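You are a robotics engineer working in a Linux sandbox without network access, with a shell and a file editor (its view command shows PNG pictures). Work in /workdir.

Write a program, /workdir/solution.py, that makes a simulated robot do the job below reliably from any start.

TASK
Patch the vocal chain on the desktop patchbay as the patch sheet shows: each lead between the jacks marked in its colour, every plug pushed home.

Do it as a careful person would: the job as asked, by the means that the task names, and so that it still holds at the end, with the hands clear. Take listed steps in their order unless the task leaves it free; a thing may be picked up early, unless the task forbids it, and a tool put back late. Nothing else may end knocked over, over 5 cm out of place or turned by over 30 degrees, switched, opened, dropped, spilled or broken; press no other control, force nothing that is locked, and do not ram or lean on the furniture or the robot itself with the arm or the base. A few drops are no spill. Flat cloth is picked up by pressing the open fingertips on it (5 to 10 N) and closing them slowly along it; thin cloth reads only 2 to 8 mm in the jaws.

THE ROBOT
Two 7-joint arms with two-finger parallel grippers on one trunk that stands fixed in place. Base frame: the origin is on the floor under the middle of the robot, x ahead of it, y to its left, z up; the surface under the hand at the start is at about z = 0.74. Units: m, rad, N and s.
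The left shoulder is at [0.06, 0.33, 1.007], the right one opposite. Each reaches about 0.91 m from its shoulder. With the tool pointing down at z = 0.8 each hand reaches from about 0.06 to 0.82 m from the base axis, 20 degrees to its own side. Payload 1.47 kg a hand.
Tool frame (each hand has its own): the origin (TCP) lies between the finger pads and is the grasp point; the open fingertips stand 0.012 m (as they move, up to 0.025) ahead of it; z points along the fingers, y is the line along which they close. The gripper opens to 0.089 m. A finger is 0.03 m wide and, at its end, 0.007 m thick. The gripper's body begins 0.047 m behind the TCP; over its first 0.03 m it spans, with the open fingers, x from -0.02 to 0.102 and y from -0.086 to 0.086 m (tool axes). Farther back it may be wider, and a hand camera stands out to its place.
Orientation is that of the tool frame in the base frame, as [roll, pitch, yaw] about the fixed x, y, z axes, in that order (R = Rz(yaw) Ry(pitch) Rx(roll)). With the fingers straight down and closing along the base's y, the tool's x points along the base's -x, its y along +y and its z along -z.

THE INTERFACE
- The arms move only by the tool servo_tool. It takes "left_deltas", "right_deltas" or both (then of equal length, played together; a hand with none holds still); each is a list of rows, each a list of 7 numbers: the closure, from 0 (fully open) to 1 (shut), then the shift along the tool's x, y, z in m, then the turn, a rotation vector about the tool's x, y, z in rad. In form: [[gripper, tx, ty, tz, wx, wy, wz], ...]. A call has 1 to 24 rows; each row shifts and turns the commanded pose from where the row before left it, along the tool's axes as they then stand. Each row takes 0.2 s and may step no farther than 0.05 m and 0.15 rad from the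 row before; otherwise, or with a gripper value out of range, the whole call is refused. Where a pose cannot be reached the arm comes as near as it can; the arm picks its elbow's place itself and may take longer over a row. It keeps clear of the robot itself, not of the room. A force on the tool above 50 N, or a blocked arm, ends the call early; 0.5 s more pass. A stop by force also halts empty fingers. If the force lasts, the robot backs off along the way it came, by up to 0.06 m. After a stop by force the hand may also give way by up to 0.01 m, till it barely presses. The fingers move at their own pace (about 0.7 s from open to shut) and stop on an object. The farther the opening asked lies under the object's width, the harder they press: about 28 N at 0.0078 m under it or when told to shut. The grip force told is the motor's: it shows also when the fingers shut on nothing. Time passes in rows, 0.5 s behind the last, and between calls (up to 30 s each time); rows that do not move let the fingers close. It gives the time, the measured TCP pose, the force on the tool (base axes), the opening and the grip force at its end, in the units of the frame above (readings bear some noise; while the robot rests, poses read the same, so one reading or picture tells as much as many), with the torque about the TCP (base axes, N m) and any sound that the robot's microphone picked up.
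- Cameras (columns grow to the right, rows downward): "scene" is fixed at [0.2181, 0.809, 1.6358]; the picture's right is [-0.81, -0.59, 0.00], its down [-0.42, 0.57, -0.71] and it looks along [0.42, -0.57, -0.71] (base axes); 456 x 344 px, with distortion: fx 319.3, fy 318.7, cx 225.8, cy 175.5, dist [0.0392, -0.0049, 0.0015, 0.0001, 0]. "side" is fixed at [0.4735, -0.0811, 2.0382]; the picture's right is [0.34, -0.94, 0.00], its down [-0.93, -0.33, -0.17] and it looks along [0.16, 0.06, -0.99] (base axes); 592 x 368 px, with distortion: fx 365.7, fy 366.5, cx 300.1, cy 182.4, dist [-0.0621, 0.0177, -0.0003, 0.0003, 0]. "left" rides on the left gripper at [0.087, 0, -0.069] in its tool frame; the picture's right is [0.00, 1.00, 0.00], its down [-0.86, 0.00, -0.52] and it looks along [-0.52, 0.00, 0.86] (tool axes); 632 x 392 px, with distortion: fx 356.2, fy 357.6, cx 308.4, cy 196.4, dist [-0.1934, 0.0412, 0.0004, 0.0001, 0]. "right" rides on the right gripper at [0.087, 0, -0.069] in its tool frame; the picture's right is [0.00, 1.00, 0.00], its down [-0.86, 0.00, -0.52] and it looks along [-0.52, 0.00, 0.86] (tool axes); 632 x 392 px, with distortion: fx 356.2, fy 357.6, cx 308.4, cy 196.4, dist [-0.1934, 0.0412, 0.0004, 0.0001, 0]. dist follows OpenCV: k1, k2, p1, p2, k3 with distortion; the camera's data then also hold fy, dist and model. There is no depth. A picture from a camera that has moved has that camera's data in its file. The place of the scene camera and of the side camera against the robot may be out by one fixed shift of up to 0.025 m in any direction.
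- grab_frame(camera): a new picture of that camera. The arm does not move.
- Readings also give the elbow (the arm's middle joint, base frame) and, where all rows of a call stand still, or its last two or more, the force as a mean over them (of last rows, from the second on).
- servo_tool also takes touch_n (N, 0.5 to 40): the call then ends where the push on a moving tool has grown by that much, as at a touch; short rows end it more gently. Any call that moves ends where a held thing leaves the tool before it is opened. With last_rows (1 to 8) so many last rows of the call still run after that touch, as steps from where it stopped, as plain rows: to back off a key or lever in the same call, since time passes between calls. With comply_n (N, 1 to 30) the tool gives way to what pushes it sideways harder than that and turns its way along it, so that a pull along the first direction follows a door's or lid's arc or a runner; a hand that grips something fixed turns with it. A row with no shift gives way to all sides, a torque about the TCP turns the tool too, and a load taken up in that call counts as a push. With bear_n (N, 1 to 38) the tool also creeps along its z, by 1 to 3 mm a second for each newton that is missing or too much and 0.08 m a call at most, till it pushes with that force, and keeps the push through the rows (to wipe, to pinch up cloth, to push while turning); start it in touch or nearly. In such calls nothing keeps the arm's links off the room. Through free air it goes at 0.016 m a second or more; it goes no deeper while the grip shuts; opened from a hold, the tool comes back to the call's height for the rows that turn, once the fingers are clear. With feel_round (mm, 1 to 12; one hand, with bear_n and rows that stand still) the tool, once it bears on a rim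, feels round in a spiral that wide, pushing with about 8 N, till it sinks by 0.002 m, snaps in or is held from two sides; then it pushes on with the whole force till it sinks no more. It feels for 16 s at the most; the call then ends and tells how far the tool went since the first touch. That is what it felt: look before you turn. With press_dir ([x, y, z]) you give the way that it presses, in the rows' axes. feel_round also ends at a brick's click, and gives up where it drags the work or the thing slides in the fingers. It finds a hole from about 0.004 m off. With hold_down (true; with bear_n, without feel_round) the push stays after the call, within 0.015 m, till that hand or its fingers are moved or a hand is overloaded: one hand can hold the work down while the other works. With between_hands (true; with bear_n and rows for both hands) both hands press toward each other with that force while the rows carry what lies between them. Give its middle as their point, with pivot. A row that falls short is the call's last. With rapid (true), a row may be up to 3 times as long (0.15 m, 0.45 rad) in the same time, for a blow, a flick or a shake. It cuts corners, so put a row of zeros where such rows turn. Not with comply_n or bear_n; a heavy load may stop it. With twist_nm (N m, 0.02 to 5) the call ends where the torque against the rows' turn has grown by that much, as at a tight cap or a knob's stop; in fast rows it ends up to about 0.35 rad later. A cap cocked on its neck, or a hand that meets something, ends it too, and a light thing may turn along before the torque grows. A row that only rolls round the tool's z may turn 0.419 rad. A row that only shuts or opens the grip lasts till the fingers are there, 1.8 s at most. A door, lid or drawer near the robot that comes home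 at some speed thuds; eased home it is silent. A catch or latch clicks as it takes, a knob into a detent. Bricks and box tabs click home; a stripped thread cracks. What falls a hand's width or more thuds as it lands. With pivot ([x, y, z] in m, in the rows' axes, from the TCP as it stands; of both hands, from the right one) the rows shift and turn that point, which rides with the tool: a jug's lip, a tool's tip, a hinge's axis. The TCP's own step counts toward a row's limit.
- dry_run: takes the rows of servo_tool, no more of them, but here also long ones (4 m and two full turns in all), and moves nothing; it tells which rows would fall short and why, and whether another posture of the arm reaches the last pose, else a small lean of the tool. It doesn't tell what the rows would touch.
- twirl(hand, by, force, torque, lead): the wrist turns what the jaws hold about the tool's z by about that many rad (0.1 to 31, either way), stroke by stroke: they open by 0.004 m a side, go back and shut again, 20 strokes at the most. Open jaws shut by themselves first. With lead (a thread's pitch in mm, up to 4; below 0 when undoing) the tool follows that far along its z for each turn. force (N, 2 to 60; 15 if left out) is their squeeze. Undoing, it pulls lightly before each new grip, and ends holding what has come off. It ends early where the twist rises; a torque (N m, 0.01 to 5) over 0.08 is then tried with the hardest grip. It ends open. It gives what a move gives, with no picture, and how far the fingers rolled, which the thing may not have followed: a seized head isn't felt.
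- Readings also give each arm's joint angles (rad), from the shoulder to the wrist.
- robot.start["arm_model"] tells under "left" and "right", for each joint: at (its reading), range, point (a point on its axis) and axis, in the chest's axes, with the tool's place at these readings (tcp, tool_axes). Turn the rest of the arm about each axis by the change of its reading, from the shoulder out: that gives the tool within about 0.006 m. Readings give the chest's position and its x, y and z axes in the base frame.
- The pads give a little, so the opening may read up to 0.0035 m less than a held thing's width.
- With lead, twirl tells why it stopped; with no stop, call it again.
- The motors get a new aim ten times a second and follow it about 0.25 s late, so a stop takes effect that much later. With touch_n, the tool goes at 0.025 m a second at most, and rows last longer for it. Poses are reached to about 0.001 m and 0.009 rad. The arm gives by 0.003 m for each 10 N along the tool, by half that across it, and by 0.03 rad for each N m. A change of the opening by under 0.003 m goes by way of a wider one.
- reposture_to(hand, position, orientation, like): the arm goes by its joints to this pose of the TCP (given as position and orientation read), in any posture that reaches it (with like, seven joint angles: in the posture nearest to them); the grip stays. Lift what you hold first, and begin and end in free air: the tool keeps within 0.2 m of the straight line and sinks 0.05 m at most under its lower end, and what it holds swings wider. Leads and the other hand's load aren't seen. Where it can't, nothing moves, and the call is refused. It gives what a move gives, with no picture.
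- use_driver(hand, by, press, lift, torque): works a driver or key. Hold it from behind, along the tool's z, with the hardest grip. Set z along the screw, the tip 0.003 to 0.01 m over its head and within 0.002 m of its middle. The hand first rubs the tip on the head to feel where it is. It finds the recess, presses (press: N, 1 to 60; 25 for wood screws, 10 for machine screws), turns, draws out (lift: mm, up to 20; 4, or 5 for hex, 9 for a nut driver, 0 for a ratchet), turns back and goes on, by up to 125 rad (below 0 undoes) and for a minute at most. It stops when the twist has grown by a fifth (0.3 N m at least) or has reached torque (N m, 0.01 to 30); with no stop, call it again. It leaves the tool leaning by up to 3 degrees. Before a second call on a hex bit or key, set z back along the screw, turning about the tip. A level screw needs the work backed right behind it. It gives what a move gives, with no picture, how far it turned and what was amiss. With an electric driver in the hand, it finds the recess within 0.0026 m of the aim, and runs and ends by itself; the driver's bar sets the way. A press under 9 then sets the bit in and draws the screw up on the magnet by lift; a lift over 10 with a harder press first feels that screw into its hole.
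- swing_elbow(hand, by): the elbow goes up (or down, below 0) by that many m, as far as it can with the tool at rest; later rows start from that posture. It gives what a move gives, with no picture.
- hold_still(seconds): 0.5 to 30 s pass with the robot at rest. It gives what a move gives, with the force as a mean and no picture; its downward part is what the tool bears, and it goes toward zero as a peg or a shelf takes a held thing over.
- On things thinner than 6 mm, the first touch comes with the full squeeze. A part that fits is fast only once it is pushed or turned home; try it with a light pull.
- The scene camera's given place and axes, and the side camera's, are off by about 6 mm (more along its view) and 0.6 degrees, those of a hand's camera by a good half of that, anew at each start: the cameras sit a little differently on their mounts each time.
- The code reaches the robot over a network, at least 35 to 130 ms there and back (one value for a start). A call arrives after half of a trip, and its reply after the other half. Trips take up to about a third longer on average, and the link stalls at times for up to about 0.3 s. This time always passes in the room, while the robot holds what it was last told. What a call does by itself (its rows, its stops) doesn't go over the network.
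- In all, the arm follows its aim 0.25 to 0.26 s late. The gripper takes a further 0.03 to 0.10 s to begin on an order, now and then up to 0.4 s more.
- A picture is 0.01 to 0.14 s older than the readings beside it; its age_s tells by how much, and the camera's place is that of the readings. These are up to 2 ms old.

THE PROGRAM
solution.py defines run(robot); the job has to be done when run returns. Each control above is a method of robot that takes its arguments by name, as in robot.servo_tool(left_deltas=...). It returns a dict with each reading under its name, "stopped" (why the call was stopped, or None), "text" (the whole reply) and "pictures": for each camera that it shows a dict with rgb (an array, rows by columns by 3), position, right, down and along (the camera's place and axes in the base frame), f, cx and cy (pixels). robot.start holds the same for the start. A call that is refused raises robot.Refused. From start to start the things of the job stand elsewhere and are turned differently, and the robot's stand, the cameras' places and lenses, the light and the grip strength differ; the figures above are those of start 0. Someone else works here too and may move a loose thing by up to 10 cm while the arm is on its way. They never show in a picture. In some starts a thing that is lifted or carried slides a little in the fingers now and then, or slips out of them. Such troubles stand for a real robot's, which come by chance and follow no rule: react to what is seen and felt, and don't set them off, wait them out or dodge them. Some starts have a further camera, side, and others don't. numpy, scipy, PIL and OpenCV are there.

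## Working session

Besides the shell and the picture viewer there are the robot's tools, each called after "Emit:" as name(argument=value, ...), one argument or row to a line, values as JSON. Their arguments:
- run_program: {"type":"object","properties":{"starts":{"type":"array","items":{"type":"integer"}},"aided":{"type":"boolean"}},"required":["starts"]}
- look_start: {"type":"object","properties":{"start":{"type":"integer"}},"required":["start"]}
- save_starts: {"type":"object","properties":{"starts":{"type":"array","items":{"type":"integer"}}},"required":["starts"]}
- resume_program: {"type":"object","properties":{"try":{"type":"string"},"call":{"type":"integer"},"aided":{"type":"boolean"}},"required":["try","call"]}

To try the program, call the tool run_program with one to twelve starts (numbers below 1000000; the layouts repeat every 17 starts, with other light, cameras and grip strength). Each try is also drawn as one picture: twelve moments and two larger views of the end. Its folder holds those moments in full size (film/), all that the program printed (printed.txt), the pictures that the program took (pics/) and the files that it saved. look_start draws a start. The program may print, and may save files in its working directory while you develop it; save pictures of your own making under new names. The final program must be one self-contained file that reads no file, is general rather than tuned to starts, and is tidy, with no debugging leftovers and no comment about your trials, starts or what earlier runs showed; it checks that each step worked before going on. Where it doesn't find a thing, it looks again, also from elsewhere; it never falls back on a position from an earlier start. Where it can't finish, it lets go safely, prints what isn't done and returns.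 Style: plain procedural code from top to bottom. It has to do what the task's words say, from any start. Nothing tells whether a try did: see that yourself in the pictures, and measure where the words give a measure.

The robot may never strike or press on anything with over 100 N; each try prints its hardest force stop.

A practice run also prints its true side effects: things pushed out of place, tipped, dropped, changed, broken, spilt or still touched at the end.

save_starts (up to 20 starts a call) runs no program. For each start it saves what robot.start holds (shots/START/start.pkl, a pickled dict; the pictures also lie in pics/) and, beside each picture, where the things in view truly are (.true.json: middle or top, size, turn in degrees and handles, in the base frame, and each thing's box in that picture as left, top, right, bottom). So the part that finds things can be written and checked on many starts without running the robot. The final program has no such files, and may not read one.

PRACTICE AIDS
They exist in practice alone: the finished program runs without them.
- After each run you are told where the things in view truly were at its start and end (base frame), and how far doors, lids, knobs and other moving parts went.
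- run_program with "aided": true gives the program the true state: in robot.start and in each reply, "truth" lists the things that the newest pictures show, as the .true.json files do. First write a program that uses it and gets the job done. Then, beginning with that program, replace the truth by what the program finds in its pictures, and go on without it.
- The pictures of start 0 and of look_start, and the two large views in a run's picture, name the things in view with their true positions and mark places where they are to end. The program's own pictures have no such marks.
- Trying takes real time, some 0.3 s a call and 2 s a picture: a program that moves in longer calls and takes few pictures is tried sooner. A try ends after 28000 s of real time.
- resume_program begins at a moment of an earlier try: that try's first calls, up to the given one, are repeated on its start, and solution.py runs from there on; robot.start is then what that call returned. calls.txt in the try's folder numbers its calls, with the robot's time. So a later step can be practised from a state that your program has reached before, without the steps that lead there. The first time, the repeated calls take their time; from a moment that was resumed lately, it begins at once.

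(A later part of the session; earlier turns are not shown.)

```bash
cd /workdir; cat src/60_survey.py src/40_plug.py
```

```text
# ---------------------------------------------------------------- finding things

def find_bay():
    """Look over the desk until the patchbay shows, and note its rough pose."""
    for x, y, distance in ((0.56, 0.0, 0.38), (0.5, 0.2, 0.42), (0.5, -0.2, 0.42), (0.66, 0.0, 0.45), (0.4, 0.0, 0.38)):
        for hand in sorted(HANDS, key=lambda h: -SIDE[h] * y):
            view = look(hand, (x, y, S['panel']), np.pi, rad(-5), distance)
            score, bay = search_bay(view, (x, y), 0.25) if view else (0, None)
            found = fit_bay(view, bay) if score > 0.5 else None
            if found and len(found[1]) >= len(JACKS) - 1 - 1.5 * len(S['filled']):
                S['bay'] = found[0]
                return
    raise RuntimeError('the patchbay was not found')


def survey_bay(hand):
    """Sightings of the rings from several sides, each with the bay pose that it gives."""
    sightings = []
    for yaw, tilt, distance in ((-180, -15, 0.27), (-145, 10, 0.28), (-90, 60, 0.3), (-10, 45, 0.27)):
        view = look(hand, S['bay'][:3], rad(yaw) * SIDE[hand], rad(tilt), distance)
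        score, bay = search_bay(view, S['bay'], 0.15) if view else (0, None)
        found = fit_bay(view, bay) if score > 0.66 else None
        if found:
            S['bay'] = found[0]
            sightings.append((view, *found))
    return sightings


def find_sheet(hand):
    """Read the sheet with this hand's camera, which also learns the light's white from it."""
    ahead = S['bay'][:3] + [0.26, 0, 0.13]
    for y, tilt, distance in ((0, -45, 0.47), (0.1, -35, 0.5), (-0.1, -35, 0.5), (0, -25, 0.55), (0.25, -40, 0.5),
                              (-0.25, -40, 0.5)):
        view = look(hand, ahead + [0, y, 0], np.pi, rad(tilt), distance)
        sheet = read_sheet(view) if view else None
        if sheet:
            S['sheet'], S['white'][hand] = sheet, sheet['white']
            return {name: sorted(marks) for name, marks in sheet['marks'].items()}
    raise RuntimeError('the patch sheet could not be read')


def survey():
    """Locate the bay, calibrate both hand cameras on it, and read from the sheet the jacks of each colour."""
    for hand in HANDS:
        park(hand)
    find_bay()
    for _ in range(3):
        sightings, plans = [], []
        for hand in HANDS:
            plans.append(find_sheet(hand))
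            sightings += survey_bay(hand)
        unmoved = [(view, places, pixels) for view, bay, places, pixels in sightings
                   if np.linalg.norm(bay[:2] - S['bay'][:2]) < 0.015]
        if plans[0] == plans[1] and all(sum(view['hand'] == hand for view, *_ in unmoved) >= 2 for hand in HANDS):
            bay, mounts, misfit = calibrate(unmoved, S['bay'])
            if misfit < 0.8:
                S['bay'], S['mount'], S['panel'], S['plan'] = bay, mounts, bay[2], plans[0]
                S['colours'] = {name: np.mean(list(marks.values()), 0) for name, marks in S['sheet']['marks'].items()}
                return
    raise RuntimeError('the pictures of the patchbay and the sheet do not agree')


def bay_in_place(view):
    """Whether a picture leaves the bay where it is thought to be; a steep one also refreshes its pose."""
    found = fit_bay(view, S['bay'])
    count = len(found[1]) if found else 0
    if count < 5:
        score, bay = search_bay(view, S['bay'], 0.15)
        elsewhere = fit_bay(view, bay) if score > 0.4 else None
        if elsewhere and len(elsewhere[1]) >= count + 3:
            return False
    if count >= 5 and unit(camera_pose(view)[0] - S['bay'][:3])[2] > 0.7:
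        S['bay'] = found[0]
    corners = [JACKS['output', 1], JACKS['input', 6]]
    return count < 5 or np.linalg.norm(on_bay(corners, found[0]) - on_bay(corners), axis=1).max() < 0.004


def anchors(name):
    """Where a lead is plugged in."""
    return [on_bay(JACKS[jack]) for jack, colour in S['filled'].items() if colour == name]


def loose_plugs(view, name):
    """The plugs of one colour that a picture shows lying about, as (centre, axis)."""
    plugs = []
    for centre, axis, likeness in spot_plugs(view, name):
        surface = S['panel'] if np.all(np.abs(in_bay(centre)[:2]) < BAY_HALF) and centre[2] > S['panel'] else TABLE
        slope = axis[2]

        def prior(c, a):
            gap = lowest_point(c, a) - surface
            return [gap / (0.003 if gap > 0 else 0.0005), (a[2] - slope) / 0.1]

        centre, axis, agree = fit_plug(view, name, centre, axis, prior, False)
        seated = any(np.linalg.norm(project(view, centre) - project(view, anchor + HOME * UP))
                     < 0.016 * view['f'][0] / np.linalg.norm(centre - view['position']) for anchor in anchors(name))
        if likeness > 0.68 and agree > 0.55 and not seated:
            plugs.append((centre, axis))
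    return plugs


def search_plugs(name):
    """Look for the loose plugs of a colour: first where they were last, then all over the desk."""
    places = [(0.6, 0.52), (0.6, -0.52), (0.42, 0.0), (0.42, 0.28), (0.42, -0.28), (0.62, 0.2), (0.62, -0.2), (0.7, 0.0)]
    if name in S['last seen']:
        last = S['last seen'][name][:2]
        places = [tuple(last)] + sorted(places, key=lambda place: np.linalg.norm(place - last))
    places = [place for place in places if all(np.linalg.norm(place - anchor[:2]) < 0.45 for anchor in anchors(name))]
    for turned in (False, True):
        for x, y in places:
            for hand in sorted(HANDS, key=lambda h: abs(pose(h)[0][1] - y)):
                if turned:
                    yaw, tilt = azimuth(hand, (x, y)), rad(50)
                elif abs(y) > 0.35:
                    yaw, tilt = azimuth(hand, (x, y)), rad(31)
                else:
                    yaw, tilt = rad(-160) * SIDE[hand], rad(10)
                view = look(hand, (x, y, TABLE), yaw, tilt, 0.38) if SIDE[hand] * y > -0.3 else None
                if view:
                    if not bay_in_place(view):
                        raise RuntimeError('the patchbay has moved')
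                    for colour in S['colours'].keys() - S['last seen'].keys():
                        for centre, _ in loose_plugs(view, colour):
                            S['last seen'][colour] = centre
                    plugs = loose_plugs(view, name)
                    if plugs:
                        return plugs
                    break
    return []


def inspect_plugs():
    """Look at the plugs in the bay, and note those that stand proud or have come out."""
    unsure = dict(S['filled'])
    for hand, yaw in (('left', -175), ('left', -140), ('right', 140), ('right', 175)):
        view = look(hand, S['bay'][:3] + 0.02 * UP, rad(yaw), rad(-15), 0.35) if unsure else None
        if view and not bay_in_place(view):
            raise RuntimeError('the patchbay has moved')
        for jack, name in list(unsure.items()) if view else []:
            likeness, proud = plug_in_jack(view, name, jack)
            if likeness < 0.25 and ring_centre(view, on_bay(JACKS[jack])) is not None:
                del S['filled'][jack], unsure[jack]
            elif proud is not None:
                S['proud'][jack] = proud if proud > 0.003 else 0.0
                if not S['proud'][jack]:
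                    del unsure[jack]


# ---------------------------------------------------------------- plugs in pictures

def colour_images(view, name):
    """Where a picture shows a lead's colour (0 or 1), and how strongly."""
    if name not in view:
        rgb = view['rgb'] / S['white'][view['hand']]
        colour = S['colours'][name]
        hue, saturation = hue_and_saturation(view['soft'] / S['white'][view['hand']])
        own_hue, own_saturation = hue_and_saturation(colour)
        mask = (np.abs(wrap(hue - own_hue)) < rad(22)) & (saturation > own_saturation - 0.27) & (rgb.max(2) > 12)
        strength = rgb @ unit(colour - colour.mean())
        view[name] = mask.astype(np.float32), cv2.GaussianBlur(strength.astype(np.float32), (0, 0), 0.6)
    return view[name]


def plug_likeness(view, name, centres, axes):
    """How well the colour fills barrel and cone, and spares flanks and pin, for each of many plug poses."""
    parts = [(1.0, np.linspace(-0.014, 0.014, 8), [-0.0055, -0.002, 0.002, 0.0055]),
             (0.4, [-0.019, -0.022, -0.025, -0.028], [-0.001, 0.001]),
             (-0.5, np.linspace(-0.014, 0.014, 4), [-0.0092, 0.0092]),
             (-0.4, [-0.022, -0.026], [-0.0065, 0.0065]),
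             (-0.6, [0.022, 0.026, 0.032, 0.04], [-0.003, 0.0, 0.003])]
    weight, along, across = np.array([(w / len(s) / len(t), a, b) for w, s, t in parts for a in s for b in t]).T
    sideways = np.cross(axes, centres - camera_pose(view)[0])
    sideways /= np.linalg.norm(sideways, axis=1, keepdims=True) + 1e-9
    points = centres[:, None] + along[:, None] * axes[:, None] + across[:, None] * sideways[:, None]
    return sample(colour_images(view, name)[0], project(view, points)) @ weight / 1.4


def plug_points(view, centre, axis, spots):
    """Base coordinates of spots that are given as [along the plug, sideways, toward the camera]."""
    sideways = unit(np.cross(axis, centre - camera_pose(view)[0]))
    return centre + spots @ np.array([axis, sideways, np.cross(axis, sideways)])


def body_outline(slope):
    """Spots on the outline of barrel and cone, each with its outward direction [tipward, sideways].

    The slope is the cosine between the plug's axis and the line of sight."""
    spots = [(s, k * BARREL, 0, 0, k) for s in np.linspace(-0.013, 0.013, 9) for k in (-1, 1)]
    spots += [(s, k * r, 0, 0, k) for s, r in ((-0.021, 0.0039), (-0.024, 0.0034)) for k in (-1, 1)]
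    front = (0.001, 0.0025, 0.004, 0.005) if slope > -0.1 else (0.0042, 0.0052)
    for end, offsets in ((1, front), (-1, (0.005, 0.0056))):
        for offset in offsets:
            rise = np.sqrt(0.0066 ** 2 - offset ** 2)
            spots += [(end * BARREL_HALF, k * offset, end * np.sign(slope) * rise, end, k * offset / rise * abs(slope))
                      for k in (-1, 1)]
    return np.array(spots)


def pin_outline(slope):
    spots = [(s, k * PIN, 0, 0, k) for s in (0.03, 0.035, 0.04) for k in (-1, 1)]
    for a in rad([-30, -15, 0, 15, 30]):
        spots.append((TIP - PIN + PIN * np.cos(a) * np.sqrt(1 - slope ** 2), PIN * np.sin(a), PIN * np.cos(a) * slope,
                      np.cos(a), np.sin(a)))
    return np.array(spots)


def contrast(change):
    """Size of a change in log colour, in which a change of tint counts double."""
    tint = change - change.mean(-1, keepdims=True)
    return np.sqrt(change.mean(-1) ** 2 + 4 * np.sum(tint ** 2, axis=-1))


def outline_edges(view, name, centre, axis, window, pin):
    """The edges next to the outline of a plug's body or pin: spots, edge pixels, normals, and how many were sought."""
    ray = unit(centre + pin * TIP * axis - camera_pose(view)[0])
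    spots = (pin_outline if pin else body_outline)(axis @ ray)
    points = plug_points(view, centre, axis, spots[:, :3])
    steps = spots[:, 3:] @ np.array([unit(axis - ray * (axis @ ray)), unit(np.cross(axis, ray))])
    pixels = project(view, points)
    normals = project(view, points + 0.001 * steps / np.linalg.norm(steps, axis=1, keepdims=True)) - pixels
    reach = np.clip(1000 * window * np.linalg.norm(normals, axis=1).mean(), 2.5, 20)
    normals /= np.linalg.norm(normals, axis=1, keepdims=True) + 1e-9
    offsets = np.linspace(-reach, reach, 2 * int(2 * reach) + 1)
    probes = pixels[:, None] + offsets[:, None] * normals[:, None]
    mask, strength = colour_images(view, name)
    if pin:
        edge = 60 * contrast(np.gradient(np.log(sample(view['soft'], probes) + 8), offsets, axis=1))
        allowed = (offsets > -0.5 * reach) | (spots[:, 3:4] > 0)
    else:
        edge = -np.gradient(sample(strength, probes), offsets, axis=1)
        allowed = sample(mask, probes - 2.0 * normals[:, None]) > 0.5
    index = np.argmax(edge * allowed * np.exp(-0.5 * (offsets / reach) ** 2), axis=1)
    height = (edge * allowed)[np.arange(len(index)), index]
    good = (height > max(0.8, 0.15 * np.percentile(height, 75))) & (index > 0) & (index < len(offsets) - 1)
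    good &= in_picture(view, probes).all(1)
    shift = np.interp(peak_offset(edge, index), np.arange(len(offsets)), offsets) + (0 if pin else EDGE_BLEED)
    return spots[good, :3], (pixels + shift[:, None] * normals)[good], normals[good], len(spots)


def fit_plug(view, name, centre, axis, prior, with_pin):
    """Plug pose that fits the edges in a picture and the prior, with the share of edges that agree."""
    agree = 0.0
    for stage, window in enumerate((0.004, 0.003, 0.003, 0.002, 0.0015, 0.001)):
        parts = (False, True) if with_pin and stage > 1 else (False,)
        spots, pixels, normals, sought = zip(*[outline_edges(view, name, centre, axis, window, pin) for pin in parts])
        spots, pixels, normals = np.vstack(spots), np.vstack(pixels), np.vstack(normals)
        if len(spots) < 10:
            return centre, axis, 0.0
        across = np.linalg.svd(axis[None])[2][1:]

        def misfit(p):
            c, a = centre + p[:3], unit(axis + p[3:5] @ across)
            errors = np.sum((project(view, plug_points(view, c, a, spots)) - pixels) * normals, axis=1) - p[5]
            return np.r_[errors / 0.5, p[5] / 0.15, prior(c, a)]

        fit = least_squares(misfit, np.zeros(6), loss='soft_l1', x_scale=[0.001] * 3 + [0.03] * 2 + [1], ftol=1e-4)
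        centre, axis = centre + fit.x[:3], unit(axis + fit.x[3:5] @ across)
        agree = np.sum(np.abs(fit.fun[:len(spots)]) < 2.5) / sum(sought)
    return centre, axis, agree


def lowest_point(centre, axis):
    rim = centre[2] - BARREL_HALF * abs(axis[2]) - BARREL * np.hypot(axis[0], axis[1])
    return min(rim, centre[2] + (TIP - PIN) * axis[2] - PIN)


def on_sheet(view, pixels):
    """Whether pixels show the patch sheet, whose colour swatches look like plugs."""
    position, axes = camera_pose(view)
    sheet = S['sheet']
    start, rays = (position - sheet['centre']) @ sheet['frame'], straighten(view, pixels) @ axes.T @ sheet['frame']
    hit = start - rays * (start[2] / np.minimum(rays[:, 2:], -1e-6))
    return (np.abs(hit[:, 0]) < PAPER_HALF) & (hit[:, 1] > PAPER_BOTTOM + 0.005) & (hit[:, 1] < PAPER_TOP)


def spot_plugs(view, name):
    """The loose plugs of one colour in a picture, best first, as (centre, axis, likeness)."""
    position, axes = camera_pose(view)
    depth = cv2.distanceTransform(cv2.medianBlur(colour_images(view, name)[0].astype(np.uint8), 3), cv2.DIST_L2, 5)
    rows, cols = np.nonzero((depth >= 2.5) & (depth >= cv2.dilate(depth, np.ones((5, 5), np.uint8))))
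    if not len(rows):
        return []
    pixels = np.column_stack([cols, rows])
    rays = straighten(view, pixels) @ axes.T
    rays[:, 2] = np.minimum(rays[:, 2], -1e-3)
    low, high = (position + rays * ((z + BARREL - position[2]) / rays[:, 2:]) for z in (TABLE + 0.002, S['panel']))
    over_bay = np.all(np.abs(in_bay(high)[:, :2]) < BAY_HALF + 0.005, axis=1)
    points = np.where(over_bay[:, None], high, low)
    radius = depth[rows, cols] * ((points - position) @ axes[:, 2]) / view['f'][0]
    likely = (radius > 0.0045) & (radius < 0.013) & ~on_sheet(view, pixels) & (np.linalg.norm(points - position, axis=1) < 0.8)
    yaws, pitches, shifts = (m.ravel() for m in np.meshgrid(rad(np.arange(0, 360, 6)), rad([0, 30, 55]),
                                                            np.linspace(-0.012, 0.012, 9)))
    trial_axes = np.column_stack([np.cos(yaws) * np.cos(pitches), np.sin(yaws) * np.cos(pitches), -np.sin(pitches)])
    found, tried = [], []
    for i in sorted(np.flatnonzero(likely), key=lambda i: abs(radius[i] - BARREL))[:60]:
        if any(np.linalg.norm(points[i] - other) < 0.008 for other in tried):
            continue
        tried.append(points[i])
        lift = np.maximum(0, (TIP - PIN) * np.sin(pitches) + PIN - BARREL)
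        centres = points[i] + (lift / rays[i, 2])[:, None] * rays[i] + shifts[:, None] * trial_axes
        score = plug_likeness(view, name, centres, trial_axes) - 0.08 * pitches
        best = np.argmax(score)
        if score[best] > 0.55:
            found.append((centres[best], trial_axes[best], score[best]))
    found.sort(key=lambda plug: -plug[2])
    return [plug for k, plug in enumerate(found)
            if all(np.linalg.norm(project(view, plug[0]) - project(view, other[0]))
                   > 0.013 * view['f'][0] / np.linalg.norm(plug[0] - position) for other in found[:k])]


def plug_between_fingers(view, name):
    """Centre and axis, in tool axes, of a plug that lies on the table in the jaws; None if it does not show there."""
    origin, frame = view['tool']
    x, z, angle = (m.ravel() for m in np.meshgrid(np.arange(-0.03, 0.031, 0.002), np.arange(-0.006, 0.043, 0.003),
                                                  rad(np.arange(-30, 121, 10))))
    centres = origin + np.column_stack([x, 0 * x, z]) @ frame.T
    axes = np.column_stack([np.sin(angle), 0 * x, np.cos(angle)]) @ frame.T
    score = plug_likeness(view, name, centres, axes) - 10 * np.abs(centres[:, 2] - BARREL - TABLE) - 0.2 * np.abs(axes[:, 2])

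    def prior(centre, axis):
        return [(centre - origin) @ frame[:, 1] / 0.002, axis @ frame[:, 1] / 0.1,
                (lowest_point(centre, axis) - TABLE) / 0.0003, axis[2] / 0.15]

    centre, axis, agree = fit_plug(view, name, centres[np.argmax(score)], axes[np.argmax(score)], prior, True)
    if agree < 0.55 or plug_likeness(view, name, centre[None], axis[None])[0] < 0.55:
        return None
    return (centre - origin) @ frame, axis @ frame


def plug_after_sliding(view, name, held, with_pin):
    """The pose in the jaws of a plug that points down, sought round the pose it had; None if it does not show."""
    origin, frame = view['tool']
    along, across, swing = (m.reshape(-1, 1) for m in np.meshgrid(
        np.linspace(-0.008, 0.008, 41), np.linspace(-0.003, 0.003, 5), rad(np.linspace(-20, 20, 81))))
    front = unit(np.cross([0, 1, 0], held[1]))
    centres, axes = held[0] + along * held[1] + across * front, np.cos(swing) * held[1] + np.sin(swing) * front
    fronts, side = np.cos(swing) * front - np.sin(swing) * held[1], np.cross(held[1], front)
    shades, fan = np.log(view['soft'] + 8), rad(np.linspace(-1, 1, 9))[:, None]

    def pixels(points):
        return project(view, origin + points @ frame.T)

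    def step_over_rim(image, at, full):
        rim = pixels((centres + at * axes)[:, None] + BARREL * (np.sin(45 * fan) * side + np.cos(45 * fan) * fronts[:, None]))
        return np.tanh((sample(image, rim + [0, 1.2]) - sample(image, rim - [0, 1.2])) / full).mean(1)

    # The barrel's rear rim catches the light, its colour ends at the front rim, and the pin is of one shade.
    scores = [step_over_rim(shades.mean(2), -0.0155, 0.9),
              step_over_rim(colour_images(view, name)[1] / (view['soft'].mean(2) + 8), 0.0151, 0.4)]
    if with_pin:
        ball = (centres + (TIP - PIN) * axes)[:, None]
        own = sample(shades, pixels(ball - np.linspace(0, 0.008, 5)[:, None] * axes[:, None])).mean(1, keepdims=True)
        radius = np.linalg.norm(pixels(ball + PIN * side) - pixels(ball), axis=2, keepdims=True)
        arc = np.hstack([np.sin(70 * fan), -np.cos(70 * fan)])
        inside, outside = (np.tanh(contrast(sample(shades, pixels(ball) + (radius + k) * arc) - own) / 0.3).mean(1)
                           for k in (-1.6, 1.0))
        scores.append(1.5 * (outside - inside))
    best = np.argmax(np.sum(scores, axis=0) - np.sum(np.hstack([along / 0.015, across / 0.005, swing / 0.7]) ** 2, axis=1))
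    if min(score[best] for score in scores) < 0.15:
        return None
    moved = np.linalg.norm(centres[best] - held[0] + TIP * (axes[best] - held[1]))
    return (centres[best], axes[best]) if moved > 0.0022 else held


def plug_in_jack(view, name, jack):
    """How much a picture looks like a plug in this jack, and how far that stands proud (None if it is unclear)."""
    place = on_bay(JACKS[jack]) + HOME * UP
    centres = place + np.linspace(-0.002, 0.024, 14)[:, None] * UP
    likeness = plug_likeness(view, name, centres, np.tile(-UP, (len(centres), 1)))
    centre, _, agree = fit_plug(view, name, centres[np.argmax(likeness)], -UP,
                                lambda c, a: [*(c - place)[:2] / 0.0005, *a[:2] / 0.02], False)
    return likeness.max(), centre[2] - place[2] if likeness.max() > 0.6 and agree > 0.5 else None
```

```bash
cd /workdir; cat dev/tail.py; cat tmp/L.sh; cat mk.sh; ls runs/016_start14 | head; wc runs/016_start14/log.txt
```

```text
# ---- development only
import traceback as _tb, time as _time
_log = open('log.txt', 'w')
_depth = [0]
def _fmt(x):
    if isinstance(x, np.ndarray): return '[' + ' '.join('%.4g' % round(v, 4) for v in x.ravel()[:9]) + ']'
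    if isinstance(x, (float, np.floating)): return '%.4g' % x
    if isinstance(x, dict): return 'view' if 'rgb' in x else '{' + ','.join(map(str, list(x)[:6])) + '}'
    if isinstance(x, (list, tuple)): return '(' + ', '.join(_fmt(v) for v in x[:6]) + ')'
    return str(x)
def _say(*a):
    print('%6.1f #%d' % (S['reading']['t'], _count[0]), '  ' * _depth[0], *a, file=_log, flush=True)
_count = [0]
def _wrap(n):
    f = globals()[n]
    def g(*a, **k):
        _say('>', n, _fmt(a)); _depth[0] += 1; t0 = _time.process_time()
        try: r = f(*a, **k)
        except Exception as e:
            _depth[0] -= 1; _say('!', n, repr(e)); raise
        _depth[0] -= 1
        if r is not None: _say('<', n, _fmt(r), 'cpu %.1f' % (_time.process_time() - t0))
        return r
    globals()[n] = g
def _quiet(n):
    f = globals()[n]
    def g(*a, **k):
        r = f(*a, **k); _say('=', n, _fmt([x for x in a if not isinstance(x, dict)]), '->', _fmt(r)); return r
    globals()[n] = g
_call = call
def call(control, **a):
    _count[0] += 1
    try: r = _call(control, **a)
    except Exception as e:
        _say('REFUSED', control, str(e)[:150]); raise
    h = a.get('hand') or ('left' if 'left_deltas' in a else 'right' if 'right_deltas' in a else None)
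    if h:
        R = S['reading']
        _say('.', control[:5], h[0], len(a.get(h + '_deltas', [])), {k: v for k, v in a.items() if k in ('touch_n', 'bear_n')} or '', _fmt(pose(h)[0]), _fmt(np.degrees(yaw_and_tilt(h)).round()), 'F', R[h + '_ft_force'], 'w', R[h + '_grip_width'], 'q', _fmt(np.round(R[h + '_joint angles'], 1)), r or '', R['text'].split('\n')[-1][:200] if 'bear_n' in a else '')
    return r
def _grab(c):
    _count[0] += 1
    r = S['robot'].grab_frame(camera=c)
    T = ['%s %s %d/%d' % (t['name'][0], _fmt(np.array(t['centre'])), t['yaw'], t['tilt']) for t in r.get('truth', []) if ('plug' in t['name'] and t['name'].split()[0] == S.get('dev name')) or 'bay' in t['name']]
    o, R = as_view(c, r['pictures'][c])['tool']
    near = [(np.array(t['centre']) - o) @ R for t in r.get('truth', []) if 'plug' in t['name'] and np.linalg.norm(t['centre'] - o) < 0.045]
    _say('pic', c, ' | '.join(T), *(['intool'] + [_fmt(n) for n in near] if near else []))
    S.setdefault('dev truth', {})[_count[0]] = r.get('truth', [])
    S.setdefault('dev state', {})[_count[0]] = {k: __import__('copy').deepcopy(S[k]) for k in ('bay', 'filled', 'last seen', 'laid out', 'opening', 'holding', 'panel', 'proud') if k in S}
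    return r['pictures'][c]
def picture(hand): return as_view(hand, _grab(hand))
for _n in 'survey find_bay find_sheet survey_bay search_plugs straddle lay_out plan_take take insert enter press_home let_go advance unplug approach move_plug put_back inspect_plugs'.split() + globals().get('_EXTRA', []):
    if _n in globals(): _wrap(_n)
for _n in 'calibrate bay_in_place best_order loose_plugs plug_between_fingers plug_after_sliding plug_in_jack'.split():
    if _n in globals(): _quiet(_n)
_patch = patch
def patch(name, *a):
    S['dev name'] = name
    return _patch(name, *a)
_run = run
def run(robot):
    try: _run(robot)
    except Exception:
        print(_tb.format_exc()[-900:])
    import pickle
    pickle.dump({k: v for k, v in S.items() if k not in ('robot', 'reading')}, open('state.pkl', 'wb'))
def restore(robot, path, n=None):
    import pickle
    S.update(pickle.load(open(path, 'rb'))); S.update(robot=robot, reading=robot.start)
    if n: S.update(S['dev state'][max(k for k in S['dev state'] if k <= n)]); _count[0] = n
    call('hold_still', seconds=0.5)
#!/bin/bash
# L.sh run from to
awk -v a=$2 -v b=$3 '{n=substr($2,2)+0; if (n>=a && n<=b) print}' /workdir/runs/$1/log.txt | sed -e 's/the force on the tool changed by as much as was asked.*/TOUCH/' -e 's/ | d \[.*\] -[0-9]*\/0//' | cut -c1-${4:-210}
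#!/bin/bash
cd /workdir; if [ "$1" = final ]; then cat src/[0-9]*.py > solution.py; else cat src/[0-9]*.py dev/tail.py $1 > solution.py; fi; python -m py_compile solution.py
calls.txt
film
film.png
log.txt
pics
printed.txt
solution.py
state.pkl
  3204  63998 359758 runs/016_start14/log.txt
```

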